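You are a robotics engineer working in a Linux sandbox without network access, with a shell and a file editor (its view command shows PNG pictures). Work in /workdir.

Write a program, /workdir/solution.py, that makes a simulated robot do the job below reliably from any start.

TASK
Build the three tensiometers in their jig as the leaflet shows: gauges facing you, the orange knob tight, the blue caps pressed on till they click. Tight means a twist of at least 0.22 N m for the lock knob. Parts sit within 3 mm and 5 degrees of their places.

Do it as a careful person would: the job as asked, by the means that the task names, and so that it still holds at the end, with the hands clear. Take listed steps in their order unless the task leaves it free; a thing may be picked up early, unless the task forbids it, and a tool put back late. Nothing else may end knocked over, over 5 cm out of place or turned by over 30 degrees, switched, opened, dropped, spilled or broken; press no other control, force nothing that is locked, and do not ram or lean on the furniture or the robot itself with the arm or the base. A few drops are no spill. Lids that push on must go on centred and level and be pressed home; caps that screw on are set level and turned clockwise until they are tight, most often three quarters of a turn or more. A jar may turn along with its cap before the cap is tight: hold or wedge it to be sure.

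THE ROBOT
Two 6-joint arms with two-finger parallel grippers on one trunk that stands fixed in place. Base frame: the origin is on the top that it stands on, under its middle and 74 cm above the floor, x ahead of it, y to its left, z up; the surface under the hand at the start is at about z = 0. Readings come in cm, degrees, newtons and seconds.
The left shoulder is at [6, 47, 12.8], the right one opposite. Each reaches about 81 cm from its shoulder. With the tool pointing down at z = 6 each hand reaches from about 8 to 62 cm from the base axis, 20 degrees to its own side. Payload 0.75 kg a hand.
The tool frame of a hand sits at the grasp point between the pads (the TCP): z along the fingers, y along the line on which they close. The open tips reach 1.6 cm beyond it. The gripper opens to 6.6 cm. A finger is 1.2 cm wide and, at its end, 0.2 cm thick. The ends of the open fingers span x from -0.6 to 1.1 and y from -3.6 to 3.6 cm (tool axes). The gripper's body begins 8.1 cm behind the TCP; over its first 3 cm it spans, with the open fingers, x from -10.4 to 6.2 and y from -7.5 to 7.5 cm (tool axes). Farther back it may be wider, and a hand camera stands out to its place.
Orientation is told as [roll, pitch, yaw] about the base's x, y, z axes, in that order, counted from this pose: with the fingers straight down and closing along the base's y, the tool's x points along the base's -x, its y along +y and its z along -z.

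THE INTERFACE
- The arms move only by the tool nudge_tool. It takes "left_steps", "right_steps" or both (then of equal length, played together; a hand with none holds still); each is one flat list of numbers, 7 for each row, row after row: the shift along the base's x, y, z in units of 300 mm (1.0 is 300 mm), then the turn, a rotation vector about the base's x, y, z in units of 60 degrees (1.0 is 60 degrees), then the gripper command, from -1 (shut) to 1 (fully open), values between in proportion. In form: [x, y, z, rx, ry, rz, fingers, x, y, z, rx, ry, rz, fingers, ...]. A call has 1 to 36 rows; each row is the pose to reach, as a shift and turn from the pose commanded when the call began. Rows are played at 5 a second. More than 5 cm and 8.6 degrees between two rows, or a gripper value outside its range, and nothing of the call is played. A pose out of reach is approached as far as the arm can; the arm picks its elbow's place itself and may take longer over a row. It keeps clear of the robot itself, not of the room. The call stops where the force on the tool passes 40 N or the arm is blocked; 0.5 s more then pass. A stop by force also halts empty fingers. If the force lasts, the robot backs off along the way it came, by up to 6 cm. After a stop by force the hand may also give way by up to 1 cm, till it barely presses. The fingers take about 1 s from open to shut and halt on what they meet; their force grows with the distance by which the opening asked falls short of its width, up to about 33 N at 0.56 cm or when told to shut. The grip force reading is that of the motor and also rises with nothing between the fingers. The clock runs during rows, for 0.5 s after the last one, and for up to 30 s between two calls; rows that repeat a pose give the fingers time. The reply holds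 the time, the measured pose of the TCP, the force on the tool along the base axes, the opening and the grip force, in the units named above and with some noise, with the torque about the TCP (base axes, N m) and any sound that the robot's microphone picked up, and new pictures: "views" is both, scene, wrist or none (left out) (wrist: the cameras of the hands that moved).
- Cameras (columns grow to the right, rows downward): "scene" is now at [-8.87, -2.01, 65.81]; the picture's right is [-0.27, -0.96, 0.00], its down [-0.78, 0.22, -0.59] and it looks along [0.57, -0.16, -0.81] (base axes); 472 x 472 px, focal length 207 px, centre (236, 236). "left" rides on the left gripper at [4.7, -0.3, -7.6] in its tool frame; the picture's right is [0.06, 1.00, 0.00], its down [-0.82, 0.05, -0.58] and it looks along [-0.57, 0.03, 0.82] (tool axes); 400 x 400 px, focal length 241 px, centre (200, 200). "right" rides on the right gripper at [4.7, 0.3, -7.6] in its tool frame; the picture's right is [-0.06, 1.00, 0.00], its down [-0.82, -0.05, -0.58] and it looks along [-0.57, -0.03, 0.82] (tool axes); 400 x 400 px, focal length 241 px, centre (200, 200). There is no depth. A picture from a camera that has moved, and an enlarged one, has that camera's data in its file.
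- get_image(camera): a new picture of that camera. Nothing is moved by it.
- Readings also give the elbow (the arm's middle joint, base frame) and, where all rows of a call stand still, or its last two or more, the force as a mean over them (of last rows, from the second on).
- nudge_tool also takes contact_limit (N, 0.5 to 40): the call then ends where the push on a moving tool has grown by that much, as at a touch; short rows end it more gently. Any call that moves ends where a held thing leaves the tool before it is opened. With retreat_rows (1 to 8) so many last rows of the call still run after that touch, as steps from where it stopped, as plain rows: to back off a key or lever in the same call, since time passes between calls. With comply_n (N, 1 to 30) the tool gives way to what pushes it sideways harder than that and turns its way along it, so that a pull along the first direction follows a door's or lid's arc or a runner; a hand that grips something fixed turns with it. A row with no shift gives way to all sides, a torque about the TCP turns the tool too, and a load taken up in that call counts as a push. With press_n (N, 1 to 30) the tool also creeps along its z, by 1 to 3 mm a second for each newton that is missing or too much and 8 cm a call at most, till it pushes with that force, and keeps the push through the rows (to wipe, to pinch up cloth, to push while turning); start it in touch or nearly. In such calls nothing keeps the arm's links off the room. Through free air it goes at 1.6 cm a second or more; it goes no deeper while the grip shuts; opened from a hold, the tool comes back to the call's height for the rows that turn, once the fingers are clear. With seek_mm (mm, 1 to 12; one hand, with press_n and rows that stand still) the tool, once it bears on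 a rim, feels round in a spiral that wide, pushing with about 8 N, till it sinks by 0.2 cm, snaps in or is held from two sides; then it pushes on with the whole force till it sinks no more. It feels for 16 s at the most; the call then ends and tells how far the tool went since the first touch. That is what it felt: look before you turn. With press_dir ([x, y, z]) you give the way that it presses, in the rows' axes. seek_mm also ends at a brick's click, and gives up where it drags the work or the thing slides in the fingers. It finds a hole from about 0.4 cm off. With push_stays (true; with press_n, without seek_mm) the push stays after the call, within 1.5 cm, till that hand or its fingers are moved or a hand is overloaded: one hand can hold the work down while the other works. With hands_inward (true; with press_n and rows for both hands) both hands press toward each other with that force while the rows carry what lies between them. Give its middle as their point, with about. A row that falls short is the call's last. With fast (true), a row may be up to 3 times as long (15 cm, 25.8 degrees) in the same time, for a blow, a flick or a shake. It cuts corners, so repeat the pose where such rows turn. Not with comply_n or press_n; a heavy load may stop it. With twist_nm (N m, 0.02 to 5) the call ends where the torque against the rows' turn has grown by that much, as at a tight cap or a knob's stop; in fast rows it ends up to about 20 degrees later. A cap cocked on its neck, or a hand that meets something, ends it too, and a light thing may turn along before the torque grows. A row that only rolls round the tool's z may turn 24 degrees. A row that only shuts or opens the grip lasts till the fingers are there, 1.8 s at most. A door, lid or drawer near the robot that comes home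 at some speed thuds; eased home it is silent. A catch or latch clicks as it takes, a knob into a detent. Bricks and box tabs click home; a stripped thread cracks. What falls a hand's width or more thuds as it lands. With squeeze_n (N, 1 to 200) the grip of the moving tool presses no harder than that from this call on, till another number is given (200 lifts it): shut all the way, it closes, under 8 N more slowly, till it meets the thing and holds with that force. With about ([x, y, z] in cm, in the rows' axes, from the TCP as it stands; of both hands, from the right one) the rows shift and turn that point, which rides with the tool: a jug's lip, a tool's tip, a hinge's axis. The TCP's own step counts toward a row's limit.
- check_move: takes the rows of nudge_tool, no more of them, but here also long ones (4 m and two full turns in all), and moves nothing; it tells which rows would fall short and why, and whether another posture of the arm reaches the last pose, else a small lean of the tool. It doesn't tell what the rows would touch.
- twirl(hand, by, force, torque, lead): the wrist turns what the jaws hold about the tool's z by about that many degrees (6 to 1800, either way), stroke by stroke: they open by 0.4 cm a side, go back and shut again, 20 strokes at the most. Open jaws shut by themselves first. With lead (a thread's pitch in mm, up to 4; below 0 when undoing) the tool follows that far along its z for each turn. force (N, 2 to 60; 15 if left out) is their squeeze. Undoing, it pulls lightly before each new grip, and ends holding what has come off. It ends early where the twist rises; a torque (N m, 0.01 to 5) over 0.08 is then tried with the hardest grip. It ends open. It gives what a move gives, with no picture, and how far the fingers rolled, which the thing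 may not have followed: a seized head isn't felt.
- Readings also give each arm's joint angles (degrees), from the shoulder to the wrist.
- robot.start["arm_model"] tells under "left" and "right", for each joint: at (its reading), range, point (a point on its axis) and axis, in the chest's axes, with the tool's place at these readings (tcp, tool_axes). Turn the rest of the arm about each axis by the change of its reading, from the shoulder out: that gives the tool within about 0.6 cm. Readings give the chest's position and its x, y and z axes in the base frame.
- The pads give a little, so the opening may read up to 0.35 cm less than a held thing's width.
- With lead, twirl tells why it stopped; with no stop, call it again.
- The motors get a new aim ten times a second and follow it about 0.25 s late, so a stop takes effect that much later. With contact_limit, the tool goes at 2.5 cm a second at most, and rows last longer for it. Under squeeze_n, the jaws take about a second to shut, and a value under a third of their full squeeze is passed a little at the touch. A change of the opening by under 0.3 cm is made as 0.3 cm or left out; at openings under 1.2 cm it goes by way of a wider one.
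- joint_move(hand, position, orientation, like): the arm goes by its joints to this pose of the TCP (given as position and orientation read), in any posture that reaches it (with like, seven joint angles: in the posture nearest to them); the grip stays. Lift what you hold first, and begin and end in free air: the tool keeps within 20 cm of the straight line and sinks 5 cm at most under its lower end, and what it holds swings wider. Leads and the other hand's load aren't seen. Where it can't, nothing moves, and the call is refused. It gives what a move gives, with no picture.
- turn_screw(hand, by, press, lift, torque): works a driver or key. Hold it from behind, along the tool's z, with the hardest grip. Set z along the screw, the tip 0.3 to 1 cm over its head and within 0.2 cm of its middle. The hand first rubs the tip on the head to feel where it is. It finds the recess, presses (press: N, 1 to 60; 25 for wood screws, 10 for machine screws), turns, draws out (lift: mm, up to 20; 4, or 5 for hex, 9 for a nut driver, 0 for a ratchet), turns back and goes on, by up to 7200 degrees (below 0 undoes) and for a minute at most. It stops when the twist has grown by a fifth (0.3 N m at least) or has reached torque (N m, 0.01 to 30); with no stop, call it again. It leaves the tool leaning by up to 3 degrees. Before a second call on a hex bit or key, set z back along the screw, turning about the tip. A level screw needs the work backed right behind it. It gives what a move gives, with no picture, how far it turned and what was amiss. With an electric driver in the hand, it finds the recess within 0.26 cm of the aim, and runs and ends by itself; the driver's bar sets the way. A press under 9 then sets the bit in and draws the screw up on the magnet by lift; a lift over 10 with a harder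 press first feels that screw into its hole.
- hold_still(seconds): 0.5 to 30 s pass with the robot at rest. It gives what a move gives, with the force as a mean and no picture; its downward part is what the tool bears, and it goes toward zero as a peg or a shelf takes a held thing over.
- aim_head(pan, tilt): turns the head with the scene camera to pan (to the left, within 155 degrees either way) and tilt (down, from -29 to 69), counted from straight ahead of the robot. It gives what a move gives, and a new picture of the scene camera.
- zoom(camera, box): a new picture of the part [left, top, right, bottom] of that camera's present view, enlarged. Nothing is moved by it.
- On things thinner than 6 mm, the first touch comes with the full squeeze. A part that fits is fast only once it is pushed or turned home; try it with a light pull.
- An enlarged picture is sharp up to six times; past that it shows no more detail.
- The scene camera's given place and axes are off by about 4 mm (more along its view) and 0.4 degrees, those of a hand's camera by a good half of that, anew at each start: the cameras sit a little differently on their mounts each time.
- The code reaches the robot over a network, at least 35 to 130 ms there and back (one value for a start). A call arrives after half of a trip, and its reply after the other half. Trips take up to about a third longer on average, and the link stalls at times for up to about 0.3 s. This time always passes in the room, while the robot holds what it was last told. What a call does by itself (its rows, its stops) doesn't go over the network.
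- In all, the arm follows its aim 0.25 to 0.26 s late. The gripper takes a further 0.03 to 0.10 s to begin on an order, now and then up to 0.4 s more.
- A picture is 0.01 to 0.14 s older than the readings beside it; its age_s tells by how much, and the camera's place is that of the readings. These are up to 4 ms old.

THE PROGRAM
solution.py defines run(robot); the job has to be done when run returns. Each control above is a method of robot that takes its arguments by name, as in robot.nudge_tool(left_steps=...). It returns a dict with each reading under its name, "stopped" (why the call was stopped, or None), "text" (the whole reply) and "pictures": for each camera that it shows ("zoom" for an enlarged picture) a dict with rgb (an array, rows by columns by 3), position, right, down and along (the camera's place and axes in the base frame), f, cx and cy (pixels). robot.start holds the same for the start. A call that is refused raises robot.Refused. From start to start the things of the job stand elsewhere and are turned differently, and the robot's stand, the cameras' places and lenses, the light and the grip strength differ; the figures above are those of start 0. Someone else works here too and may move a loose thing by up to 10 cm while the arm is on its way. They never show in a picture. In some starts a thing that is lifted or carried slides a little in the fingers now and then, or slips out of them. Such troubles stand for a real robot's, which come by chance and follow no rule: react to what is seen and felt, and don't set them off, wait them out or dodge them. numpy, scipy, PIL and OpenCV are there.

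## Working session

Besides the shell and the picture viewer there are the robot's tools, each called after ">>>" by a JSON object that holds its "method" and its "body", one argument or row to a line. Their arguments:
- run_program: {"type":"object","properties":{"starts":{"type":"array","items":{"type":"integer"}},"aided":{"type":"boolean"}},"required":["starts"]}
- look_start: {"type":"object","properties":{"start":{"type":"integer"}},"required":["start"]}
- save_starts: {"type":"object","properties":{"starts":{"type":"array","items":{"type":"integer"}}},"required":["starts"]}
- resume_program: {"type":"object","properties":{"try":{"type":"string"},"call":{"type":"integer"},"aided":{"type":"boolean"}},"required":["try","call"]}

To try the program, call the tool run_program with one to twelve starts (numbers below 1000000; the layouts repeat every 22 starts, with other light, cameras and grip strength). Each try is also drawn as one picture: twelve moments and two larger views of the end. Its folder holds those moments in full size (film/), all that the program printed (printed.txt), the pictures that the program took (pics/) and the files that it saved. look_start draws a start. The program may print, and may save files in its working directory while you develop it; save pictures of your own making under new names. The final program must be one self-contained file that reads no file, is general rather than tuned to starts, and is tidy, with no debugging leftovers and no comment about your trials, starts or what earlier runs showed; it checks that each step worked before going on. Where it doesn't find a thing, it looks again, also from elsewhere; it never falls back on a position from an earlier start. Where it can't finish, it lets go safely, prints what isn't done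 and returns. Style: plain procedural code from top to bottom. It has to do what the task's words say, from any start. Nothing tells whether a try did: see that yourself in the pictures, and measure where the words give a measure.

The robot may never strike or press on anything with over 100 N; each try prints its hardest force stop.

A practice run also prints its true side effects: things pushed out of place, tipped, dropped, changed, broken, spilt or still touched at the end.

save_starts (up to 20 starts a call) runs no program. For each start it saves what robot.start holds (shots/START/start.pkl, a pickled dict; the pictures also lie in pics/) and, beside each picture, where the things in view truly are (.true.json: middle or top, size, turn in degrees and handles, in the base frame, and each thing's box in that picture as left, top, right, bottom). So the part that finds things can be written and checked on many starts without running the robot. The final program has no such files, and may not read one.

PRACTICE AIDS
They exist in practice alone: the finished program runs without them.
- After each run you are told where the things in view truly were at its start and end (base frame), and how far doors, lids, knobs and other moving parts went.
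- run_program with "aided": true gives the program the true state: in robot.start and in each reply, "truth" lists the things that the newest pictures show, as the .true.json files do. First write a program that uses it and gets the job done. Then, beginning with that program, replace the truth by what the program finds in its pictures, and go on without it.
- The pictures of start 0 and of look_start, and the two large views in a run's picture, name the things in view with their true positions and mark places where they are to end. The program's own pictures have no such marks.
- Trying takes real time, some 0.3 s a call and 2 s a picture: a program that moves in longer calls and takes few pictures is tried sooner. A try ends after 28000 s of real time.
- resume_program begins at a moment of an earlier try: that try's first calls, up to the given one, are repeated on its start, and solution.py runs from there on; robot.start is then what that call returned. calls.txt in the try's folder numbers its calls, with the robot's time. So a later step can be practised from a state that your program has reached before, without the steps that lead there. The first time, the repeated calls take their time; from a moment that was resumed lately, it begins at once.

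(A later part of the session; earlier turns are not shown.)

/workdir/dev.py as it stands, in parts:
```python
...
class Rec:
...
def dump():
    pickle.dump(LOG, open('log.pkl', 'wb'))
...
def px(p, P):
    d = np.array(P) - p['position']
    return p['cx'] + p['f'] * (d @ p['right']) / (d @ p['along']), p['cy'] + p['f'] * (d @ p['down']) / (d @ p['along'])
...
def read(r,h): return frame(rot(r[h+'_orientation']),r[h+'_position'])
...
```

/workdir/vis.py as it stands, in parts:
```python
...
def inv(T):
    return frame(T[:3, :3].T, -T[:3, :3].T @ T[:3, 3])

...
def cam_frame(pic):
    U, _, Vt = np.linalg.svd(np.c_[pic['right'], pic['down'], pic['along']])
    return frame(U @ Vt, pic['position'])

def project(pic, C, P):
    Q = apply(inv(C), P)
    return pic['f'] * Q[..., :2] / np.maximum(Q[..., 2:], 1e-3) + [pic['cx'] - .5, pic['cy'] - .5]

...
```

```bash
cd /workdir && cat tmp/ba.py tmp/geo4.py tmp/armfit.py tmp/jigpos.py tmp/grip.py solution.py
```

```text
import sys; sys.path.insert(0,'/workdir')
from vis import *
import pickle
from PIL import Image
def jac(pic,C,W,n):
    Q=apply(inv(C),W); z=Q[:,2:]
    g=pic['f']*np.c_[n/z,-(n*Q[:,:2]).sum(1,keepdims=True)/z**2]
    return g@C[:3,:3].T
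def meas(pic,C,bodies,reach,px=4.):
    bl=[(s,T,-0.02) for s,T in bodies]
    out=[]
    for s,T in bodies:
        W,uv,n,ok,K=samples(pic,C,s,T,bl,px)
        if 'mask' in pic:
            ii=np.clip(np.round(uv).astype(int),0,pic['mask'].shape[0]-1); ok&=~pic['mask'][ii[:,1],ii[:,0]]
        if ok.sum()==0: out.append((W[ok],np.zeros((0,3)),np.zeros(0),np.zeros(0),ok)); continue
        r,st=nearest_edges(pic,uv[ok],n[ok],reach)
        out.append((W[ok],jac(pic,C,W[ok],n[ok]),r,st,ok))
    return out
def wts(r,st,reach):
    return np.minimum(st/0.15,1)/(1+(r/max(0.4,reach*0.3))**2)
def fitcam(pic,C0,bodies,sched=(16,12,8,8,5,3,3,2),Cp=None,sig=(1,1,1,.08,.08,.08)):
    C=C0; Cp=C0 if Cp is None else Cp; I=np.diag(1/np.array(sig)**2)
    for reach in sched:
        m=meas(pic,C,bodies,reach); W,G,r,st=[np.concatenate([x[k] for x in m]) for k in range(4)]
        J=-np.c_[G,np.cross(W-C[:3,3],G)]; w=wts(r,st,reach)/max(1,reach/3)**2
        d=np.linalg.solve(J.T@(J*w[:,None])+I,J.T@(w*r)-I@gap(C,Cp)); C=nudged(C,d)
    return C,(np.minimum(st/0.15,1)*np.exp(-(r/0.7)**2)).sum()/max(len(r),1)
def coarse(pic,C0,bodies,n=12,seed=0):
    rng=np.random.default_rng(seed); best=None
    for k in range(n):
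        C,s=fitcam(pic,nudged(C0,np.r_[0,0,0,rng.normal(0,.05,3)]*(k>0)),bodies,Cp=C0)
        if best is None or s>best[1]: best=C,s
    return best
def ba(views,build,g,free,sched=(6,4,3,2,2,2),fixcam=(),sig=(1,1,1,.08,.08,.08)):
    for reach in sched:
        nf=len(free); N=nf+6*len(views); H=np.eye(N)*1e-3; H[:nf,:nf]+=np.eye(nf)*4; b=np.zeros(N)
        B=build(g); Bs=[build({**g,k:g[k]+1e-5}) for k in free]
        for i,v in enumerate(views):
            pic,C=v['pic'],v['C']; m=meas(pic,C,B,reach); sl=slice(nf+6*i,nf+6*i+6); tot=0;cnt=0
            for bi,(W,G,r,st,ok) in enumerate(m):
                if len(r)==0: continue
                J=np.zeros((len(r),N)); J[:,sl]=-np.c_[G,np.cross(W-C[:3,3],G)]
                for k,B2 in enumerate(Bs):
                    W2=samples(pic,C,*B2[bi],[])[0]
                    if len(W2)==len(ok): J[:,k]=((W2[ok]-W)*G).sum(1)/1e-5
                w=wts(r,st,reach); H+=J.T@(J*w[:,None]); b+=J.T@(w*r); tot+=(np.minimum(st/0.15,1)*np.exp(-(r/0.7)**2)).sum(); cnt+=len(r)
            v['score']=tot/max(cnt,1)
            I=np.diag(1/np.array(v.get('sig',sig))**2); H[sl,sl]+=I; b[sl]-=I@gap(C,v['C0'])
        d=np.linalg.solve(H,b)
        for k,x in zip(free,d): g[k]+=x
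        for i,v in enumerate(views): v['C']=nudged(v['C'],d[nf+6*i:nf+6*i+6])
    sd=np.sqrt(np.diag(np.linalg.inv(H)))
    print({k:(round(float(g[k]),3),round(float(s),3)) for k,s in zip(free,sd)})
def fmask(L,hand):
    a=np.array([l['r']['pictures'][hand]['rgb'].max(2) for l in L if hand in l['r'].get('pictures',{})])
    m=(np.percentile(a,80,axis=0)<85).astype('u1')
    return cv2.dilate(m,np.ones((7,7),'u1'))>0
def loadviews(L):
    M={h:fmask(L,h) for h in('left','right')}; V={}; last=None
    for l in L:
        if 'left_position' in l['r']: last=l['r']
        for c,p in l['r'].get('pictures',{}).items():
            cam=l['args']['camera'] if c=='zoom' else c
            if cam!='scene':
                n=p['rgb'].shape[0]; f0=L[0]['r']['pictures'][cam]['f']; s=p['f']/f0
                p['mask']=cv2.warpAffine(M[cam].astype('u1'),np.array([[s,0,p['cx']-200*s],[0,s,p['cy']-200*s]]),(n,n))>0
            V[l['n'],c]=dict(pic=p,C=cam_frame(p),C0=cam_frame(p),cam=cam,r=last,n=l['n'])
    return V
def sheet(views,bodies,out='tmp/a.png',cols=4,size=480):
    ims=[cv2.resize(draw(v['pic'],v['C'],bodies),(size,size),interpolation=cv2.INTER_AREA) for v in views]
    while len(ims)%cols: ims.append(0*ims[0])
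    Image.fromarray(np.vstack([np.hstack(ims[i:i+cols]) for i in range(0,len(ims),cols)])).save(out)
def edge_maps(pic,blur):
    key='maps%g'%blur
    if key not in pic:
        im=prepared(pic); gx=cv2.Sobel(im,cv2.CV_32F,1,0)/8; gy=cv2.Sobel(im,cv2.CV_32F,0,1)/8
        maps=[]
        for a in np.arange(12)*np.pi/12:
            along=np.linalg.norm(gx*np.cos(a)+gy*np.sin(a),axis=2); across=np.linalg.norm(gy*np.cos(a)-gx*np.sin(a),axis=2)
            m=np.clip((along-1.5*across-0.01)/0.05,0,1).astype('f4')
            if 'mask' in pic: m[pic['mask']]=0.1
            maps.append(cv2.GaussianBlur(m,(0,0),blur))
        pic[key]=np.array(maps)
    return pic[key]
def coarse(pic,C0,bodies,sig=(.6,.6,.4,.04,.04,.05),seed=0):
    rng=np.random.default_rng(seed); bl=[(s,T,-0.02) for s,T in bodies]
    S=[samples(pic,C0,s,T,bl,8) for s,T in bodies]
    W,uv,n=[np.concatenate([x[k][x[3]] for x in S]) for k in range(3)]
    J=[]
    for e in np.eye(2):
        G=jac(pic,C0,W,np.tile(e,(len(W),1))); J.append(-np.c_[G,np.cross(W-C0[:3,3],G)])
    b=np.round(np.arctan2(n[:,1],n[:,0])/np.pi*12).astype(int)%12
    cell=np.unique(np.c_[b//2],axis=0,return_inverse=True,return_counts=True); w=1/np.sqrt(cell[2][cell[1].ravel()]+10.)
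    def score(D,blur):
        M=edge_maps(pic,blur); N=M.shape[1]-1
        u=np.clip(uv[:,0]+D@J[0].T+.5,0,N).astype(int); v=np.clip(uv[:,1]+D@J[1].T+.5,0,N).astype(int)
        return M[b,v,u]@w/w.sum()
    sig=np.array(sig); D=rng.normal(size=(4000,6))*sig*1.3
    A=(J[0].T@J[0]+J[1].T@J[1])/len(W)
    for blur,keep in((4,60),(3,30),(2,15),(1.2,6)):
        s=score(D,blur); top=D[np.argsort(-s)[:keep]]
        Lc=np.linalg.cholesky(np.linalg.inv(A/blur**2+np.diag(4/sig**2)))
        D=np.vstack([top,top[rng.integers(0,keep,2000)]+rng.normal(size=(2000,6))@Lc.T*.7])
    best=max((fitcam(pic,nudged(C0,d),bodies,sched=(5,3,3,2),Cp=C0) for d in top[:3]),key=lambda x:x[1])
    return best
from ba import *
from geo3 import jig,bar
L=pickle.load(open('runs/004_start0/log.pkl','rb')); V=loadviews(L)
g,old=pickle.load(open('tmp/geo3.pkl','rb'))
g.update(sh=4.4,sc=1.38,so=1.85,si=1.13,sd=.2,pl=12)
g.update(sx=27.4,sy=17.5,syaw=np.radians(-27),row=4.2,sp=6.2,cr=1.75,ci=1.2,ch=3.6,t1=5.8,t2=6.9,tr=1.1,tsr=.73,tc=.12,shi=.76,shc=.15)
def board(g):
    s=[block((-7.5,-9.5,0),(7.5,9.5,1.6))]
    for k,l in((1,11.5),(0,7.5),(-1,9.5)):
        a=(-g['row'],k*g['sp'])
        s.append(rod(g['cr'],1.6,g['ch'],at=a,rings=[(g['cr'],1.6),(g['cr'],g['ch']),(g['ci'],g['ch'])]))
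        s.append(rod(g['tr'],g['ch'],g['t2'],at=a,rings=[(g['tr'],g['t1']),(g['tr'],g['t2'])]))
        s.append(rod(g['tsr'],g['t2'],8.1-g['tc'],at=a,rings=[(g['tsr']-g['tc'],8.1),(g['tsr'],8.1-g['tc'])]))
        s.append(rod(1.1,1.6,1.6+l-g['shc'],at=(g['row'],k*g['sp']),rings=[(1.1,1.6+g['shc']),(1.1,1.6+l-g['shc']),(1.1-g['shc'],1.6+l),(g['shi'],1.6+l)]))
    return s
g.update(gx=38.1,gy=-43.2,gyaw=np.radians(-20),hx=1.1,hr=1.4,hz=6.0,nr=.75,dz=4.6,dr=2,d0=2.2,d1=3.6,y0=-6,y1=-29,y2=-14,hp=7)
def head(g,base):
    dial=base@frame(turn([0,-np.pi/2,0]),(0,0,g['dz']))
    return [rod(g['hr'],1.6,g['hz'],base=base),rod(g['nr'],g['hz'],7.1,base=base),rod(g['dr'],g['d0'],g['d1'],base=dial)]
def gboard(g):
    s=[block((-4,-10.5,0),(4,10.5,1.6))]
    for k in range(3): s+=head(g,standing(g['hx'],(1-k)*g['hp'],0,np.radians(g['y%d'%k])-g['gyaw']))
    return s
if __name__=='__main__':
    err={'left':np.r_[-.5,0,.15,np.radians([-.3,-.5,.8])],'right':np.r_[.15,-.22,.12,np.radians([-.5,1.4,-4.4])]}
    build=lambda g:[(board(g),standing(g['sx'],g['sy'],0,g['syaw']))]
    vs=[]
    for n in (63,65,67):
        v=V[n,'left']; v['C'],s=coarse(v['pic'],nudged(v['C0'],err['left']),build(g),sig=(.3,.3,.3,.02,.02,.02)); z=V[n+1,'zoom']; z['C']=z['C0']=v['C']; vs.append(z); print(s)
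    z=V[81,'zoom']; z['C'],s=coarse(z['pic'],z['C0'],build(g),sig=(.3,.3,.3,.006,.006,.006)); vs.append(z)
    ba(vs,build,g,['row','sp','cr','ci','ch','t1','t2','tr','tsr','shi'],sched=(6,5,4,3,3,2,2,2))
    sheet(vs,build(g),'tmp/a.png',2,800)
    build=lambda g:[(gboard(g),standing(g['gx'],g['gy'],0,g['gyaw']))]
    vs=[]
    for n in (52,54,56):
        v=V[n,'right']; v['C'],s=coarse(v['pic'],nudged(v['C0'],err['right']),build(g),sig=(.3,.3,.3,.02,.02,.02)); z=V[n+1,'zoom']; z['C']=z['C0']=v['C']; vs+=[v,z]; print(s)
    ba(vs,build,g,['hx','hr','hz','nr','dz','dr','d0','d1','y0','y1','y2','hp'],sched=(10,8,8,6,6,5,4,3,3,2,2,2))
    sheet(vs,build(g),'tmp/b.png',3,640)
    pickle.dump(g,open('tmp/geo4.pkl','wb'))
from ba import *
L=pickle.load(open('runs/004_start0/log.pkl','rb')); V=loadviews(L)
g,old=pickle.load(open('tmp/geo3.pkl','rb'))
st=L[0]['r']; np.set_printoptions(precision=2,suppress=True,linewidth=160)
J6=[0,1,3,4,5,6]
def chain(m,q):
    T=frame(p=st['chest position']); A=[];P=[]
    for k in J6:
        a=np.array(m['axis'][k]); a/=np.linalg.norm(a); p=np.array(m['point'][k])
        A.append(T[:3,:3]@a); P.append(apply(T,p))
        R=turn(a*np.radians(q[k]-m['at'][k])); T=T@frame(R,p-R@p)
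    return T@frame(np.array(m['tool_axes']).T,m['tcp']),np.array(A),np.array(P)
rows=[];ys=[]
for n,cam,C,C0,s in old:
    if cam!='right': continue
    r=V[n,cam]['r']; q=r[cam+'_joint angles']; T,A,P=chain(st['arm_model'][cam],q)
    J=np.r_[np.cross(A,C0[:3,3]-P).T,A.T]
    e=gap(C,C0); dq=np.degrees(np.linalg.solve(J,e))
    com=T[:3,3]-T[:3,2]*11
    tau=[A[j]@np.cross(com-P[j],-Z) for j in range(6)]
    prevq=np.array(L[n-1]['r'][cam+'_joint angles'])
    print(n,np.array(q)[J6],'fk err',T[:3,3]-r[cam+'_position'],'dq',dq,'tau',np.array(tau)[1:5],np.sign(np.array(q)-prevq)[J6].astype(int))
    X=np.c_[J,J[:,1:5]*np.array(tau)[1:5]/10,np.r_[np.eye(3),np.zeros((3,3))],np.r_[T[:3,:3],np.zeros((3,3))]]
    rows.append(X); ys.append(e)
w=np.tile([1/.05]*3+[1/.003]*3,len(ys)); X=np.vstack(rows); y=np.concatenate(ys)
pri=np.r_[[.05]*6,[.03]*4,[.3]*3,[.2]*3]
th=np.linalg.solve((X*w[:,None]**2).T@X+np.diag(1/pri**2),(X*w[:,None]**2).T@y)
print(np.degrees(th[:10]),th[10:]); print((y-X@th).reshape(-1,6)*[1,1,1,57.3,57.3,57.3])
import pickle, json, numpy as np, cv2
for i in range(22):
    s=pickle.load(open(f'shots/{i}/start.pkl','rb')); p=s['pictures']['scene']
    t=json.load(open(f'shots/{i}/pics/000_scene.true.json'))['things']
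    X,Y=np.meshgrid(np.arange(60,0,-0.25),np.arange(40,-70,-0.25),indexing='ij')
    P=np.stack([X,Y,0*X+1.6],-1)-p['position']
    z=P@p['along']; u=p['cx']+p['f']*(P@p['right'])/z-.5; v=p['cy']+p['f']*(P@p['down'])/z-.5
    im=cv2.remap(p['rgb'],u.astype('f4'),v.astype('f4'),cv2.INTER_LINEAR).astype(float)+1
    ch=im/im.sum(-1,keepdims=True)
    tab=np.median(ch[(X>5)&(X<40)&(abs(Y)<30)],0); tb=np.median(im.sum(-1)[(X>5)&(X<40)&(abs(Y)<30)])
    rb=np.log(im[...,0]/im[...,2]+1e-3)-np.log(tab[0]/tab[2])
    m=((rb>0.2)&(rb<0.8)&(im.sum(-1)>0.85*tb)&(X<45)&(Y>-50)&(Y<20)).astype('u1')
    m=cv2.morphologyEx(m,cv2.MORPH_CLOSE,np.ones((5,5),'u1')); m=cv2.morphologyEx(m,cv2.MORPH_OPEN,np.ones((11,11),'u1'))
    n,l,st,c=cv2.connectedComponentsWithStats(m); k=1+np.argmax(st[1:,4])
    (cx,cy),(w,h),a=cv2.minAreaRect(np.stack([X[l==k],Y[l==k]],1).astype('f4'))
    if w<h: w,h,a=h,w,a+90
    a=a%180-180
    d=np.array([np.cos(np.radians(a)),np.sin(np.radians(a))]); c=np.array([cx,cy])
    L=np.array([6,47]);R=np.array([6,-47])
    so=[c+k*6.5*d for k in(-1,0,1)]
    tips=[np.array(x['centre'][:2]) for x in t if x['name']=='porous tip']; sh=[np.array(x['centre'][:2]) for x in t if x['name']=='tensiometer shaft']
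    f=lambda ps,o:' '.join('%.0f'%np.linalg.norm(q-o) for q in ps)
    print(i,'jig %.1f %.1f yaw %.0f (%.1f x %.1f)'%(cx,cy,a,w,h),'| L: sock',f(so,L),'tips',f(tips,L),'| R: sock',f(so,R),'tips',f(tips,R),'shafts',f(sh,R))
import sys; sys.path.insert(0,'/workdir')
from dev import *
from PIL import Image
import glob
D=sorted(glob.glob('runs/*'))[-1]; L=pickle.load(open(D+'/log.pkl','rb')); ims=[]
for l in L:
    if 'left_position' in l['r']: last=l['r']
    for c,p in l['r'].get('pictures',{}).items():
        if c=='zoom':
            im=cv2.resize((255*(p['rgb']/255.)**.55).astype('u1'),(640,640),interpolation=cv2.INTER_CUBIC); s=640/p['rgb'].shape[0]; T=read(last,'right')
            if l['args']['camera']=='left' or 1:
                for z in (0,-4,-8,-12,-16):
                    for a in range(-10,11,2):
                        for P,col in(((a,0,z),(255,0,0)),((0,a,z),(0,255,0))):
                            u=(project(p,cam_frame(p),apply(T,P))+.5)*s; cv2.circle(im,tuple(u.astype(int)),2,col,-1)
            ims.append(im)
        elif c=='right' and l['n']>0: print(l['n'],last['right_finger_gap'])
ims=[ims[i] for i in (0,1,3,4,5,6)]
Image.fromarray(np.vstack([np.hstack(ims[:3]),np.hstack(ims[3:])])).save('tmp/a.png')
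ims=[]
for i in (3,5,6,8):
    im=cv2.resize((255*(L[i]['r']['pictures']['right']['rgb']/255.)**.6).astype('u1'),(800,800),interpolation=cv2.INTER_CUBIC)
    for k in range(0,800,100): im[k,::4]=(255,0,0); im[::4,k]=(255,0,0)
    ims.append(im)
Image.fromarray(np.vstack([np.hstack(ims[:2]),np.hstack(ims[2:])])).save('tmp/b.png')
p=L[3]['r']['pictures']['right']; print(np.round(inv(read(L[3]['r'],'right'))@cam_frame(p),3),p['f'])
for i in range(0,22,3):
    s=pickle.load(open(f'shots/{i}/start.pkl','rb')); print(i,[(np.round((inv(read(s,h))@cam_frame(s['pictures'][h]))[:3,2:].T.ravel(),2).tolist(),s['pictures'][h]['f']) for h in('left','right')])
import sys; sys.path.insert(0, '/workdir')
from dev import *
def run(robot):
    rb = Rec(robot); st = robot.start
    try:
        rb.joint_move(hand='left', position=[25, 40, 30], orientation=[0, 0, 0])
        rb.joint_move(hand='right', position=[38, -8, 26], orientation=list(rpy(tool(50, 15))))
        for g in (1, .5, 0, -.33, -.7, -1, 0):
            GRIP['right'] = g
            shift(rb, 'right', [0, 0, 0], hold=3, views='wrist')
        r = rb.aim_head(pan=-10, tilt=35)
        for az, lean, roll in [(0, 0, 0), (90, 0, 0), (0, -35, 0), (0, -35, 90)]:
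            rb.joint_move(hand='right', position=[30, -12, 30], orientation=list(rpy(tool(az, lean, roll))))
            zoom_at(rb, 'scene', r['pictures']['scene'], [32, -12, 38], 62)
        rb.joint_move(hand='right', position=[32, -12, 28], orientation=list(rpy(tool(0, 0))))
        rb.joint_move(hand='left', position=[32, 16, 35], orientation=list(rpy(tool(-90, 55))))
        for az in (0, 90, 45):
            rb.joint_move(hand='right', position=[32, -12, 28], orientation=list(rpy(tool(az, 0))))
            r = rb.get_image(camera='left')
            zoom_at(rb, 'left', r['pictures']['left'], [32, -12, 35], 85)
    finally:
        dump()
```

View /workdir/start0/pics/000_scene.png

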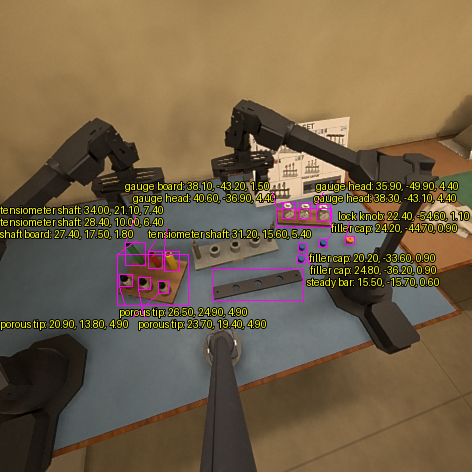

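```bash
cd /workdir && cat tmp/geo3.py && python3 -c "
import json
t=json.load(open('shots/0/pics/000_scene.true.json'))
for k,v in t.items():
    if k!='things': print(k,v)
for x in t['things']: print(x)
"; python3 -c "
import pickle
s=pickle.load(open('shots/0/start.pkl','rb'))
print(s['arm_model']); print(s.keys()); print(s['text'])"
```

```text
from ba import *
L=pickle.load(open('runs/004_start0/log.pkl','rb')); V=loadviews(L)
g,old=pickle.load(open('tmp/geo2.pkl','rb'))
g.update(si=1.16,sc=1.36,sd=.2,bp=.38,br=1.25,bpy=13.5,x=30.5,y=-12.05)
def jig(g):
    s=[block((-g['w'],-g['l'],0),(g['w'],g['l'],g['h']))]
    for k in(-1,0,1):
        s.append(rod(g['so'],g['h'],g['sh'],at=(0,k*g['pitch']),bore=g['sc']+.03,rings=[(g['so'],g['h']),(g['so'],g['sh']),(g['sc'],g['sh']),(g['si'],g['sh']-g['sd'])]))
    for k,top in((1,g['pl']),(-1,g['pr'])):
        s.append(rod(g['po'],g['h'],g['ph'],at=(0,k*g['py'])))
        s.append(rod(g['pin'],g['ph'],top,at=(0,k*g['py']),rings=[(g['pin']*.8,top)]))
    return s
def bar(g):
    s=[block((-g['bw'],-g['bl'],0),(g['bw'],g['bl'],g['bh']))]
    for y,r in [(-g['bpy'],g['bp']),(-g['pitch'],g['br']),(0,g['br']),(g['pitch'],g['br']),(g['bpy'],g['bp'])]:
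        s.append(rod(r,g['bh'],g['bh'],at=(0,y),rings=[(r,g['bh'])],sides=False))
    return s
build=lambda g:[(jig(g),standing(g['x'],g['y'],0,g['yaw'])),(bar(g),standing(g['bx'],g['by'],0,g['byaw']))]
if __name__=='__main__':
    views=[]
    for n,cam,C,C0,s in old: V[n,cam]['C']=C; views.append(V[n,cam])
    zs=[]
    for z,n,c in[(18,16,'right'),(19,16,'right'),(20,16,'right'),(70,69,'left'),(72,71,'left'),(74,73,'left'),(76,75,'left')]:
        v=V[z,'zoom']; v['C']=v['C0']=V[n,c]['C']; v['sig']=(.05,.05,.05,.003,.003,.003); zs.append(v)
    sv=[V[79,'zoom'],V[80,'zoom']]
    for v in sv:
        v['C'],s=coarse(v['pic'],v['C0'],build(g),sig=(.3,.3,.3,.006,.006,.006)); v['sig']=(.4,.4,.4,.01,.01,.01)
    free=['x','y','yaw','w','l','h','pitch','py','sh','ph','br','so','sc','si','sd','pl','pr','po','pin','bp','byaw','bpy','bw']
    ba(sv+views+zs,build,g,free,sched=(3,3,2,2,2,2,2,2))
    print([float(round(v['score'],2)) for v in sv+views+zs])
    for v in sv+views: print(v['n'],np.round(gap(v['C'],v['C0'])*[1,1,1,57.3,57.3,57.3],2))
    sheet(sv+zs[:2]+zs[3:5]+[views[8],views[13],views[0]],build(g),cols=3,size=640)
    pickle.dump((g,[(v['n'],v['cam'],v['C'],v['C0'],v['score']) for v in views]),open('tmp/geo3.pkl','wb'))
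time_s 0.0
{'name': 'porous tip', 'centre': [26.5, 24.9, 4.9], 'size': [2.2, 2.2, 6.5], 'yaw': 153.0, 'tilt': 0, 'foot_top_z': [1.6, 8.1], 'box': [119, 274, 132, 286]}
{'name': 'tensiometer shaft', 'centre': [31.2, 15.6, 5.4], 'size': [2.2, 2.2, 7.5], 'yaw': 153.0, 'tilt': 0, 'foot_top_z': [1.6, 9.1], 'box': [148, 251, 162, 268]}
{'name': 'gauge head', 'centre': [40.6, -36.9, 4.4], 'size': [4.0, 5.0, 5.5], 'yaw': -96.0, 'tilt': 0, 'foot_top_z': [1.6, 7.1], 'box': [282, 202, 295, 218]}
{'name': 'porous tip', 'centre': [23.7, 19.4, 4.9], 'size': [2.2, 2.2, 6.5], 'yaw': 153.0, 'tilt': 0, 'foot_top_z': [1.6, 8.1], 'box': [138, 277, 150, 289]}
{'name': 'tensiometer shaft', 'centre': [28.4, 10.0, 6.4], 'size': [2.2, 2.2, 9.5], 'yaw': 153.0, 'tilt': 0, 'foot_top_z': [1.6, 11.1], 'box': [164, 251, 179, 271]}
{'name': 'gauge head', 'centre': [38.3, -43.1, 4.4], 'size': [4.0, 5.0, 5.5], 'yaw': -119.0, 'tilt': 0, 'foot_top_z': [1.6, 7.1], 'box': [299, 203, 310, 219]}
{'name': 'porous tip', 'centre': [20.9, 13.8, 4.9], 'size': [2.2, 2.2, 6.5], 'yaw': 153.0, 'tilt': 0, 'foot_top_z': [1.6, 8.1], 'box': [158, 281, 168, 293]}
{'name': 'tensiometer shaft', 'centre': [34.0, 21.1, 7.4], 'size': [2.2, 2.2, 11.5], 'yaw': 153.0, 'tilt': 0, 'foot_top_z': [1.6, 13.1], 'box': [125, 242, 145, 265]}
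{'name': 'gauge head', 'centre': [35.9, -49.9, 4.4], 'size': [4.0, 5.0, 5.5], 'yaw': -104.0, 'tilt': 0, 'foot_top_z': [1.6, 7.1], 'box': [316, 204, 330, 220]}
{'name': 'steady bar', 'centre': [15.5, -15.7, 0.6], 'size': [30.0, 4.0, 1.2], 'yaw': -93.0, 'tilt': 0, 'foot_top_z': [0.0, 1.2], 'box': [212, 269, 303, 300]}
{'name': 'filler cap', 'centre': [20.2, -33.6, 0.9], 'size': [2.4, 2.4, 1.8], 'yaw': -180.0, 'tilt': 0, 'foot_top_z': [0.0, 1.8], 'box': [297, 255, 305, 263]}
{'name': 'filler cap', 'centre': [24.8, -36.2, 0.9], 'size': [2.4, 2.4, 1.8], 'yaw': -167.0, 'tilt': 0, 'foot_top_z': [0.0, 1.8], 'box': [298, 243, 306, 251]}
{'name': 'filler cap', 'centre': [24.2, -44.7, 0.9], 'size': [2.4, 2.4, 1.8], 'yaw': -178.0, 'tilt': 0, 'foot_top_z': [0.0, 1.8], 'box': [319, 239, 327, 247]}
{'name': 'lock knob', 'centre': [22.4, -54.6, 1.1], 'size': [3.0, 3.0, 2.1], 'yaw': 167.0, 'tilt': 0, 'foot_top_z': [0.0, 2.1], 'box': [345, 236, 354, 244]}
{'name': 'shaft board', 'centre': [27.4, 17.5, 1.8], 'size': [19.0, 15.0, 3.6], 'yaw': -117.0, 'tilt': 0, 'foot_top_z': [0.0, 3.6], 'box': [117, 254, 188, 305]}
{'name': 'gauge board', 'centre': [38.1, -43.2, 1.5], 'size': [21.0, 8.0, 3.0], 'yaw': -110.0, 'tilt': 0, 'foot_top_z': [0.0, 3.0], 'box': [276, 208, 331, 227]}
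{'left': {'at': [52.06, 19.61, 0.0, 55.58, 0.02, 106.12, 51.63], 'range': [[-175.0, 175.0], [-104.0, 70.0], [0.0, 0.0], [2.0, 178.0], [-175.0, 175.0], [-105.0, 126.0], [-175.0, 175.0]], 'point': [[6.0, 47.0, -4.8], [6.0, 47.0, 0.0], [6.0, 47.0, 0.0], [15.64, 34.64, 26.27], [27.52, 19.39, 31.38], [33.47, 11.76, 33.93], [33.32, 11.95, 23.46]], 'axis': [[0.0, 0.0, -1.0], [0.7887, 0.6148, 0.0], [0.0, 0.0, 0.0], [0.7887, 0.6148, 0.0], [-0.5943, 0.7625, -0.2556], [0.7888, 0.6147, -0.0004], [0.0143, -0.0177, 0.9997]], 'slides': [False, False, False, False, False, False, False], 'tcp': [33.19, 12.11, 13.97], 'tool_axes': [[-0.9999, 0.0067, 0.0137], [0.007, 0.9998, 0.0176], [-0.0136, 0.0177, -0.9998]]}, 'right': {'at': [51.0, 12.81, 0.0, 65.54, 0.07, 102.87, 50.71], 'range': [[-175.0, 175.0], [-104.0, 70.0], [0.0, 0.0], [2.0, 178.0], [-175.0, 175.0], [-105.0, 126.0], [-175.0, 175.0]], 'point': [[6.0, -47.0, -4.8], [6.0, -47.0, 0.0], [6.0, -47.0, 0.0], [13.84, -37.32, 27.94], [26.17, -22.1, 31.98], [32.33, -14.49, 34.0], [32.18, -14.65, 23.53]], 'axis': [[0.0, 0.0, 1.0], [-0.7771, 0.6293, 0.0], [0.0, 0.0, 0.0], [-0.7771, 0.6293, 0.0], [0.6164, 0.7611, 0.202], [-0.7773, 0.6291, 0.0012], [-0.0143, -0.0157, -0.9998]], 'slides': [False, False, False, False, False, False, False], 'tcp': [32.05, -14.8, 14.03], 'tool_axes': [[-0.9999, -0.0044, 0.0136], [-0.0046, 0.9999, -0.0156], [-0.0135, -0.0157, -0.9998]]}}
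dict_keys(['stopped', 'text', 't', 'left_position', 'left_orientation', 'left_contact_force', 'left_wrist_torque', 'left_finger_gap', 'left_grip_force', 'left_joint angles', 'left_elbow', 'right_position', 'right_orientation', 'right_contact_force', 'right_wrist_torque', 'right_finger_gap', 'right_grip_force', 'right_joint angles', 'right_elbow', 'chest position', 'chest axes', 'head pan, tilt', 'pictures', 'arm_model'])
t: 0.0
left_position: [33.19, 12.1, 26.79]
left_orientation: [1.0, 0.8, -0.4]
left_contact_force: [-1.4, 0.4, 0.2]
left_wrist_torque: [-0.02, 0.04, -0.03]
left_finger_gap: 6.6
left_grip_force: 0.1
left_joint angles: [52.1, 19.6, 0.0, 55.6, 0.0, 106.1, 51.6]
left_elbow: [15.71, 34.59, 39.1]
right_position: [32.05, -14.81, 26.83]
right_orientation: [-0.9, 0.8, 0.2]
right_contact_force: [0.0, 0.0, 1.0]
right_wrist_torque: [-0.01, 0.02, -0.02]
right_finger_gap: 6.6
right_grip_force: 0.3
right_joint angles: [51.0, 12.8, 0.0, 65.5, 0.1, 102.9, 50.7]
right_elbow: [13.8, -37.3, 40.7]
chest position: [-0.0, -0.02, 12.78]
chest axes: [[1.0, -0.0004, 0.0], [0.0004, 1.0, 0.0], [0.0, 0.0, 1.0]]
head pan, tilt: [-15.8, 53.8]
```

```bash
cd /workdir && sed -i 's/^ims=\[ims\[i\] for i in (0,1,3,4,5,6)\]/ims=ims[:2]/; s/^Image.fromarray(np.vstack(\[np.hstack(ims\[:3\]),np.hstack(ims\[3:\])\])).save(.tmp\/a.png.)/Image.fromarray(np.hstack(ims)).save("tmp\/a.png")/' tmp/grip.py && OMP_NUM_THREADS=1 python3 tmp/grip.py && ls -la tmp/a.png tmp/b.png
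```

```text
3 6.6
4 5.0
5 3.3
6 2.2
7 1.0
8 0.0
9 3.3
[[-0.059 -0.817 -0.573  4.821]
 [ 0.998 -0.049 -0.034  0.253]
 [-0.    -0.574  0.819 -7.532]
 [ 0.     0.     0.     1.   ]] 241.2
0 [([-0.57, 0.03, 0.82, 4.7, -0.16, -7.48], 241.2), ([-0.57, -0.03, 0.82, 4.72, 0.39, -7.56], 241.2)]
3 [([-0.57, 0.03, 0.82, 4.76, -0.36, -7.51], 241.2), ([-0.58, -0.03, 0.82, 4.83, 0.17, -7.52], 241.2)]
6 [([-0.57, 0.04, 0.82, 4.78, -0.3, -7.57], 241.2), ([-0.57, -0.03, 0.82, 4.74, 0.26, -7.57], 241.2)]
9 [([-0.57, 0.04, 0.82, 4.76, -0.26, -7.55], 241.2), ([-0.58, -0.03, 0.82, 4.79, 0.29, -7.56], 241.2)]
12 [([-0.57, 0.03, 0.82, 4.62, -0.35, -7.53], 241.2), ([-0.57, -0.03, 0.82, 4.61, 0.22, -7.56], 241.2)]
15 [([-0.57, 0.03, 0.82, 4.73, -0.39, -7.54], 241.2), ([-0.57, -0.04, 0.82, 4.73, 0.2, -7.56], 241.2)]
18 [([-0.57, 0.04, 0.82, 4.62, -0.3, -7.53], 241.2), ([-0.57, -0.03, 0.82, 4.59, 0.29, -7.55], 241.2)]
21 [([-0.57, 0.03, 0.82, 4.79, -0.3, -7.54], 241.2), ([-0.57, -0.04, 0.82, 4.77, 0.24, -7.53], 241.2)]
-rw-r--r-- 1 agent agent  858758 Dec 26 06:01 tmp/a.png
-rw-r--r-- 1 agent agent 2123335 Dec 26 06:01 tmp/b.png
```

View /workdir/tmp/a.png

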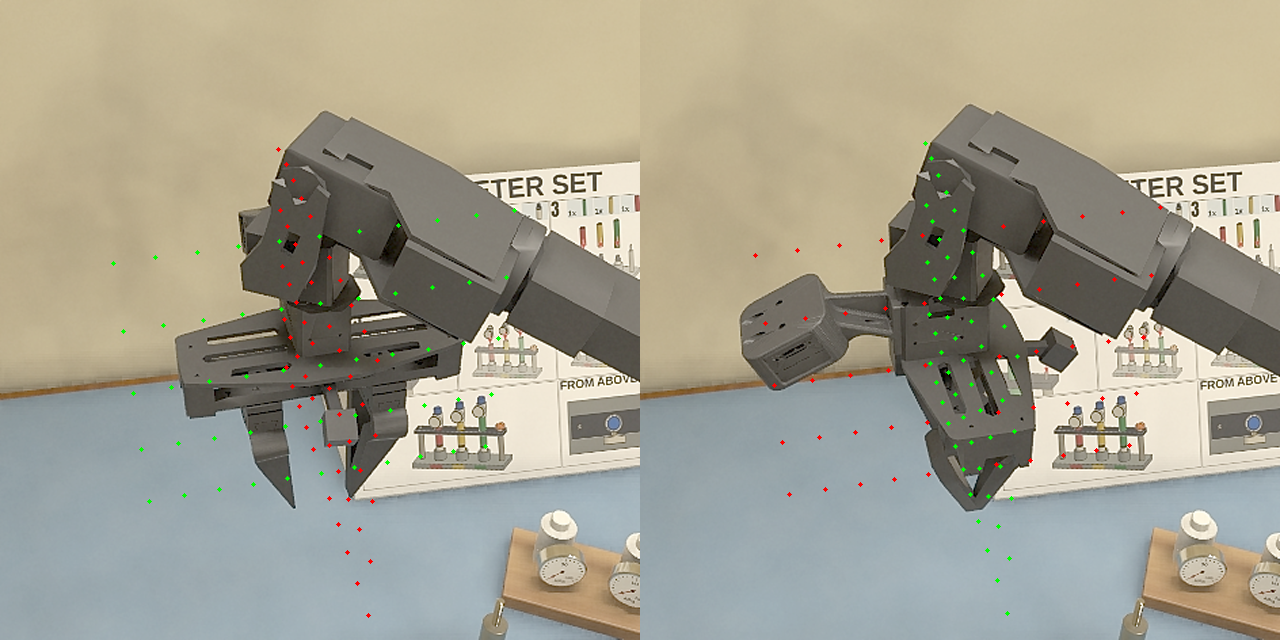

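View /workdir/tmp/b.png

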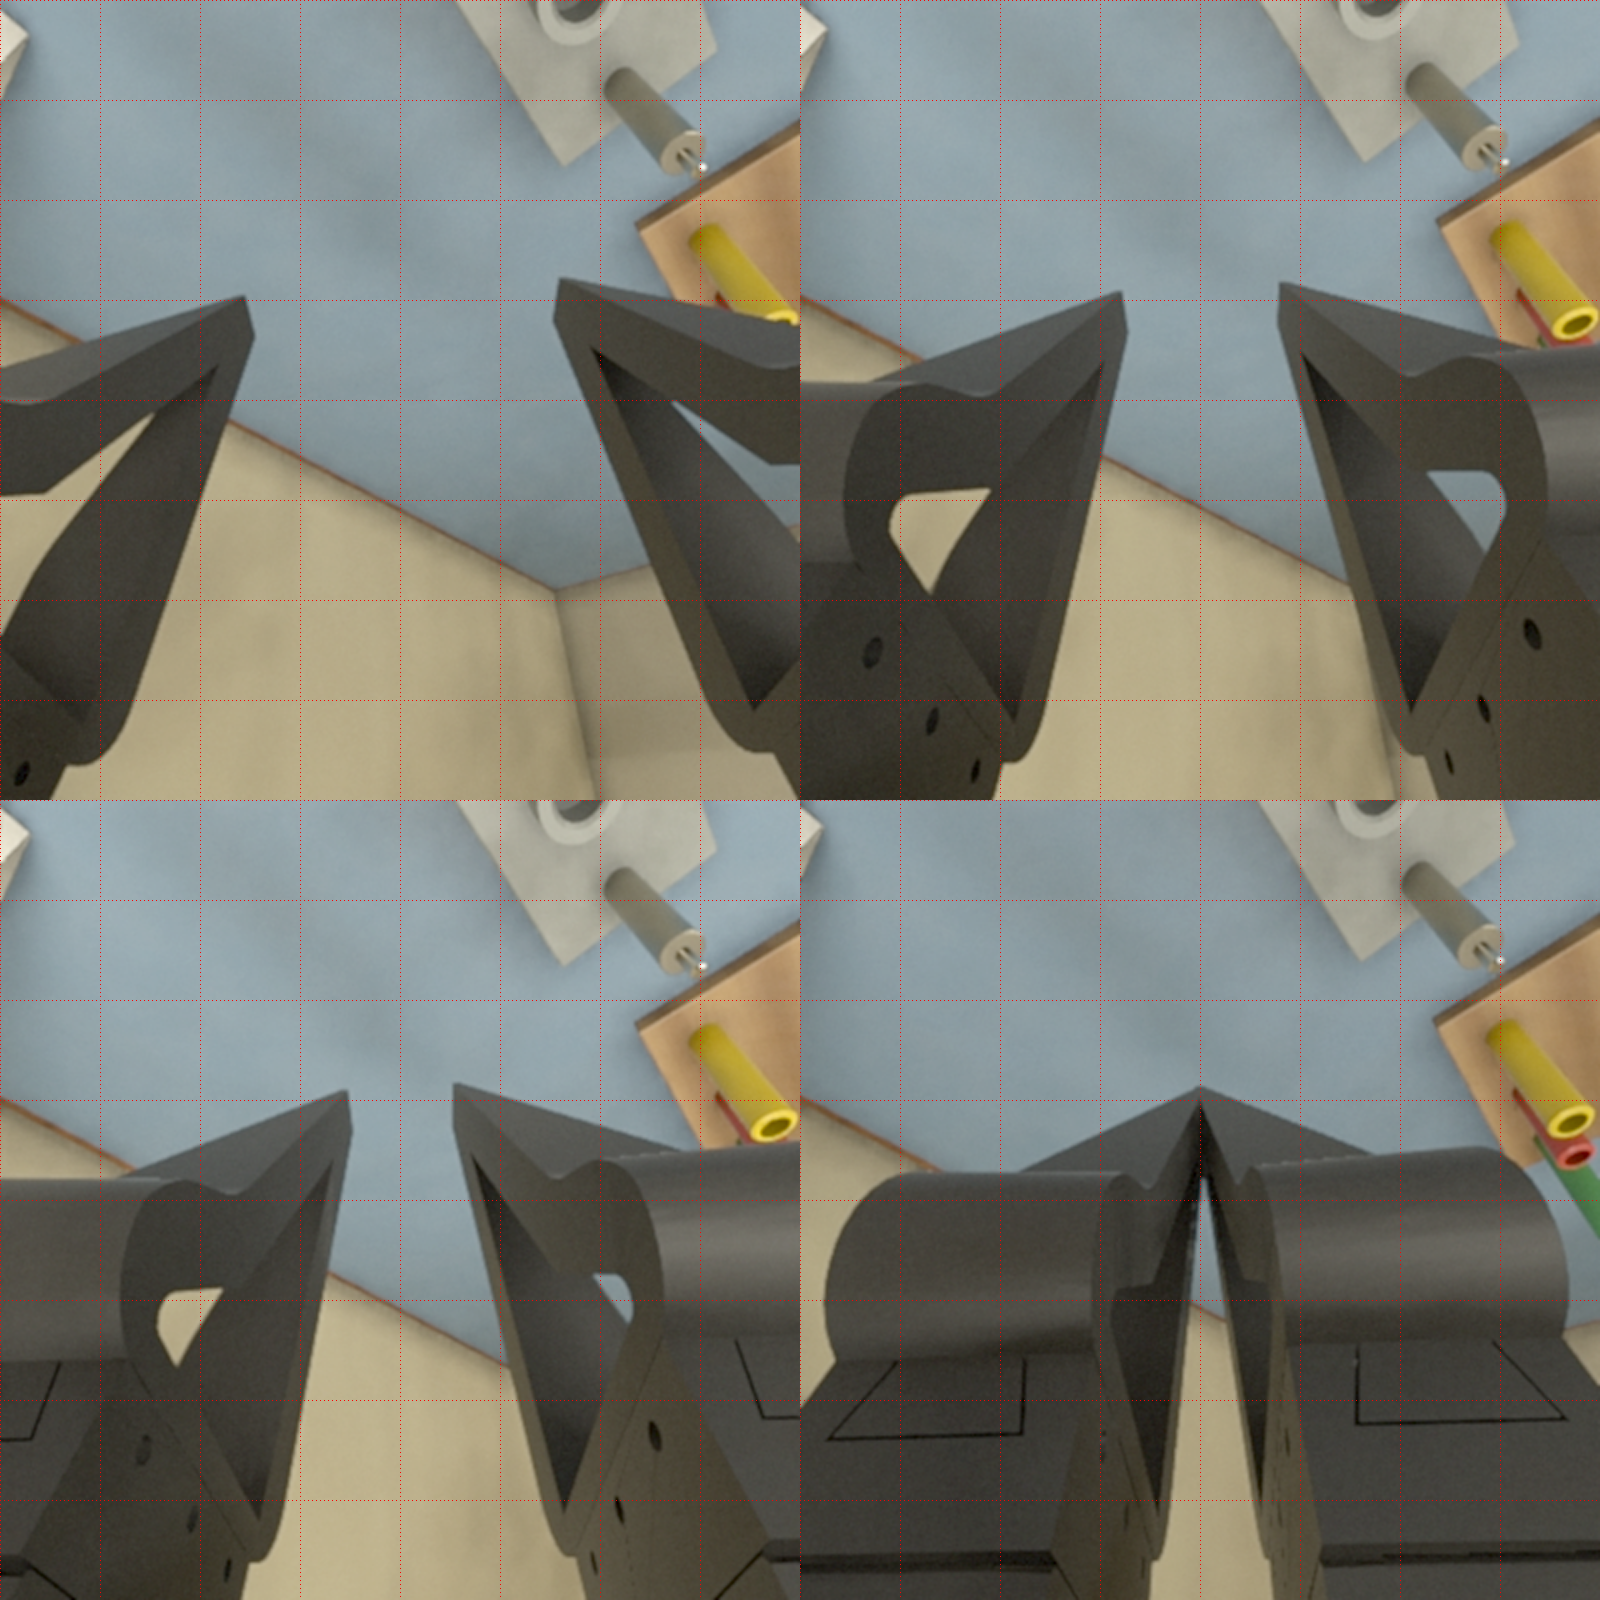

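```bash
cd /workdir && cat > tmp/fing.py <<'E'
import sys; sys.path.insert(0,'/workdir')
from dev import *
from scipy.optimize import least_squares
L=pickle.load(open('runs/007_start1/log.pkl','rb'))
p=L[3]['r']['pictures']['right']; C=inv(read(L[3]['r'],'right'))@cam_frame(p)
obs={'A':[(6.6,-1,245,296),(6.6,1,560,278),(3.3,-1,321,291),(3.3,1,481,282),(2.2,-1,347,290),(2.2,1,455,283),(0,1,400,287)],
'B':[(6.6,-1,254,336),(6.6,1,554,319),(3.3,-1,328,332),(3.3,1,478,322),(2.2,-1,352,331),(2.2,1,453,325)],
'C':[(6.6,-1,15,403),(6.6,1,780,368),(3.3,-1,180,396),(3.3,1,611,376),(2.2,-1,234,394),(2.2,1,556,379),(0,-1,347,388),(0,1,440,385)],
'E':[(3.3,-1,128,384),(3.3,1,665,357),(2.2,-1,185,381),(2.2,1,600,361),(0,-1,318,375),(0,1,452,366)],
'D':[(6.6,-1,75,765),(6.6,1,762,751),(3.3,-1,215,763),(3.3,1,617,755),(2.2,-1,258,761),(2.2,1,570,756),(0,-1,357,760),(0,1,468,758)],
'F':[(3.3,-1,45,510),(3.3,1,748,490),(2.2,-1,121,505),(2.2,1,664,490),(0,-1,292,505),(0,1,480,500)]}
for k,o in obs.items():
    f=lambda x:np.concatenate([(project(p,C,np.array([x[0],s*(g/2+x[1])+x[3],x[2]]))+.5)*2-[u,v] for g,s,u,v in o])
    r=least_squares(f,[0,0,0,0]); print(k,np.round(r.x,2),np.round(np.abs(r.fun).max(),1))
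def back(u,v,x=None,z=None):
    d=C[:3,:3]@[(u/2-200)/p['f'],(v/2-200)/p['f'],1]; t=(z-C[2,3])/d[2] if z is not None else (x-C[0,3])/d[0]; return np.round(C[:3,3]+t*d,2)
for z in(-3,-3.5,-4,-4.5,-5): print(z,back(100,376,z=z),back(690,347,z=z),back(25,520,z=z),back(215,372,z=z))
print(L[3]['r']['text']); print([l['r'].get('right_finger_gap') for l in L])
E
python3 tmp/fing.py
```

```text
A [0.96 0.02 2.12 0.04] 1.4
B [0.03 0.01 2.1  0.03] 1.5
C [ 2.22  0.47 -3.57  0.02] 4.7
E [ 2.78  0.56 -4.19  0.04] 5.5
D [-1.74  0.66 -5.36  0.  ] 3.3
F [ 2.54  0.61 -5.38  0.03] 6.2
-3 [ 2.17 -3.23 -3.  ] [ 2.15  3.19 -3.  ] [-0.08 -5.26 -3.  ] [ 2.15 -1.95 -3.  ]
-3.5 [ 2.46 -2.85 -3.5 ] [ 2.45  2.87 -3.5 ] [ 0.46 -4.65 -3.5 ] [ 2.44 -1.7  -3.5 ]
-4 [ 2.75 -2.46 -4.  ] [ 2.74  2.54 -4.  ] [ 1.01 -4.04 -4.  ] [ 2.74 -1.46 -4.  ]
-4.5 [ 3.05 -2.08 -4.5 ] [ 3.04  2.22 -4.5 ] [ 1.55 -3.43 -4.5 ] [ 3.03 -1.22 -4.5 ]
-5 [ 3.34 -1.7  -5.  ] [ 3.33  1.89 -5.  ] [ 2.09 -2.82 -5.  ] [ 3.33 -0.98 -5.  ]
t: 4.5
left_position: [25.11, 39.85, 29.69]
left_orientation: [0.3, 0.8, 0.0]
left_contact_force: [2.2, -1.5, 1.9]
left_mean force: [2.22, -2.21, 2.19]
left_wrist_torque: [-0.01, -0.03, 0.11]
left_finger_gap: 6.6
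left_grip_force: 0.1
left_joint angles: [20.5, -27.1, 0.0, 102.8, 0.0, 105.2, 20.4]
left_elbow: [-1.79, 49.9, 42.19]
right_position: [38.05, -8.31, 24.94]
right_orientation: [0.1, -13.4, 49.4]
right_contact_force: [-5.1, -6.6, -4.0]
right_mean force: [-5.87, -7.16, -4.06]
right_wrist_torque: [-0.06, 0.09, -0.08]
right_finger_gap: 6.6
right_grip_force: 0.1
right_joint angles: [50.4, 20.6, 0.0, 58.7, -0.1, 87.4, 1.0]
right_elbow: [16.29, -34.6, 38.81]
right joints allow a turn about the tool's z of: [170.0, -170.0]
chest position: [0.0, -0.02, 12.8]
chest axes: [[1.0, 0.0, 0.0], [0.0, 1.0, 0.0], [0.0, 0.0, 1.0]]
head pan, tilt: [-11.7, 59.4]
[6.6, 6.6, 6.6, 6.6, 5.0, 3.3, 2.2, 1.0, 0.0, 3.3, 3.3, 3.3, None, 3.3, None]
```

```bash
cd /workdir && cat > tmp/col.py <<'E'
import sys; sys.path.insert(0,'/workdir')
from vis import *
import pickle,json
from PIL import Image
np.set_printoptions(precision=2,suppress=True,linewidth=200)
rows={}
def add(k,v): rows.setdefault(k,[]).append(v)
for i in range(22):
    s=pickle.load(open(f'shots/{i}/start.pkl','rb')); p=s['pictures']['scene']; C=cam_frame(p)
    t=json.load(open(f'shots/{i}/pics/000_scene.true.json'))['things']
    im=p['rgb'].astype('f4')
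    def at(P):
        u=np.round(project(p,C,np.array(P,float))).astype(int).reshape(-1,2).clip(0,471); return np.median(im[u[:,1],u[:,0]],0)
    X,Y=np.meshgrid(np.arange(8,45,1.),np.arange(-50,30,1.)); mat=at(np.c_[X.ravel(),Y.ravel(),0*X.ravel()]); add('mat',mat)
    for x in t:
        c=np.array(x['centre']); n=x['name']
        if n=='tensiometer shaft': n='shaft%g'%x['size'][2]
        if n=='shaft board': c[2]=1.6
        if n=='gauge board': c[2]=1.6; a=np.radians(x['yaw']+90); c[:2]-=3.3*np.array([np.cos(a),np.sin(a)])
        if n=='steady bar': c[2]=1.2; a=np.radians(x['yaw']); c[:2]-=3.7*np.array([np.cos(a),np.sin(a)])
        add(n,np.log((at(c)+5)/(mat+5)))
print(np.array(rows.pop('mat')).T)
for k,v in rows.items():
    v=np.array(v); f=np.c_[v.mean(1),v[:,0]-v[:,2],v[:,1]-(v[:,0]+v[:,2])/2]; print(k,'lum,R-B,G-M',np.percentile(f,[10,50,90],axis=0).T.tolist().__repr__()[:0],np.percentile(f,[10,50,90],axis=0).T.ravel())
E
python3 tmp/col.py; ls shots/0/pics runs/004_start0 | head -20
```

```text
[[104.  103.   97.  103.  111.  120.  114.   90.   88.   92.   90.   86.  121.   90.  124.  112.5 110.   72.  101.  102.  101.   97. ]
 [106.  114.  107.  116.  117.  137.  128.  104.  102.  106.  101.   99.  136.  105.  138.  135.  123.   80.  114.  112.  113.  108. ]
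 [103.  117.  111.  120.  118.  148.  130.  107.  107.  109.  108.  103.  145.  116.  144.  152.  123.   81.  121.  116.  117.  108.5]]
porous tip lum,R-B,G-M  [-3.   -1.77  0.05  0.24  0.66  1.23 -0.1   0.02  0.13]
shaft7.5 lum,R-B,G-M  [-0.97 -0.9  -0.7   1.36  1.78  1.93 -0.45 -0.38 -0.28]
gauge head lum,R-B,G-M  [-0.68 -0.21  0.2   0.4   0.56  0.78  0.01  0.05  0.11]
shaft9.5 lum,R-B,G-M  [-0.59 -0.46 -0.25  1.38  2.05  2.45  0.34  0.69  0.83]
shaft11.5 lum,R-B,G-M  [-0.79 -0.68 -0.58  0.19  0.24  0.29  0.42  0.63  0.67]
steady bar lum,R-B,G-M  [-0.5  -0.44 -0.39  0.23  0.28  0.3  -0.03 -0.02 -0.01]
filler cap lum,R-B,G-M  [-0.89 -0.06  0.07 -0.94 -0.59 -0.44 -0.1  -0.07 -0.04]
lock knob lum,R-B,G-M  [-0.87  0.07  0.23  1.19  1.34  1.99 -0.02  0.06  0.16]
shaft board lum,R-B,G-M  [-2.27 -0.59 -0.3   0.85  1.    1.08 -0.02  0.05  0.08]
gauge board lum,R-B,G-M  [-0.36 -0.2  -0.09  0.71  0.89  0.99 -0.01  0.02  0.04]
leaflet lum,R-B,G-M  [-1.15 -0.46  0.57  0.2   0.3   0.36 -0.01  0.    0.02]
runs/004_start0:
calls.txt
film
film.png
log.pkl
pics
printed.txt
solution.py

shots/0/pics:
000_left.json
000_left.png
000_left.true.json
000_right.json
000_right.png
000_right.true.json
000_scene.json
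000_scene.png
000_scene.true.json
```

```bash
cd /workdir && cat > solution.py <<'E'
import sys; sys.path.insert(0, '/workdir')
from dev import *
def run(robot):
    rb = Rec(robot); st = robot.start
    try:
        rb.joint_move(hand='left', position=[26, 47, 30], orientation=[0, 0, 0])
        rb.joint_move(hand='right', position=[26, -50, 30], orientation=[0, 0, 0])
        r = rb.aim_head(pan=-20, tilt=57); p = r['pictures']['scene']
        for y in (17, -17, -50):
            uv = np.array([px(p, [x, y + dy, z]) for x in (3, 47) for dy in (-21, 21) for z in (0, 8)])
            c = (uv.min(0) + uv.max(0)) / 2; w = (uv.max(0) - uv.min(0)).max() / 2
            c = np.clip(c, w, 472 - w)
            rb.zoom(camera='scene', box=[int(v) for v in np.r_[c - w, c + w]])
        for g in (1, .2, -.5):
            rb.nudge_tool(left_steps=[0, 0, 0, 0, 0, 0, g] * 2, right_steps=[0, 0, 0, 0, 0, 0, g] * 2, views='wrist')
    finally:
        dump()
E
```

```text
(no output)
```

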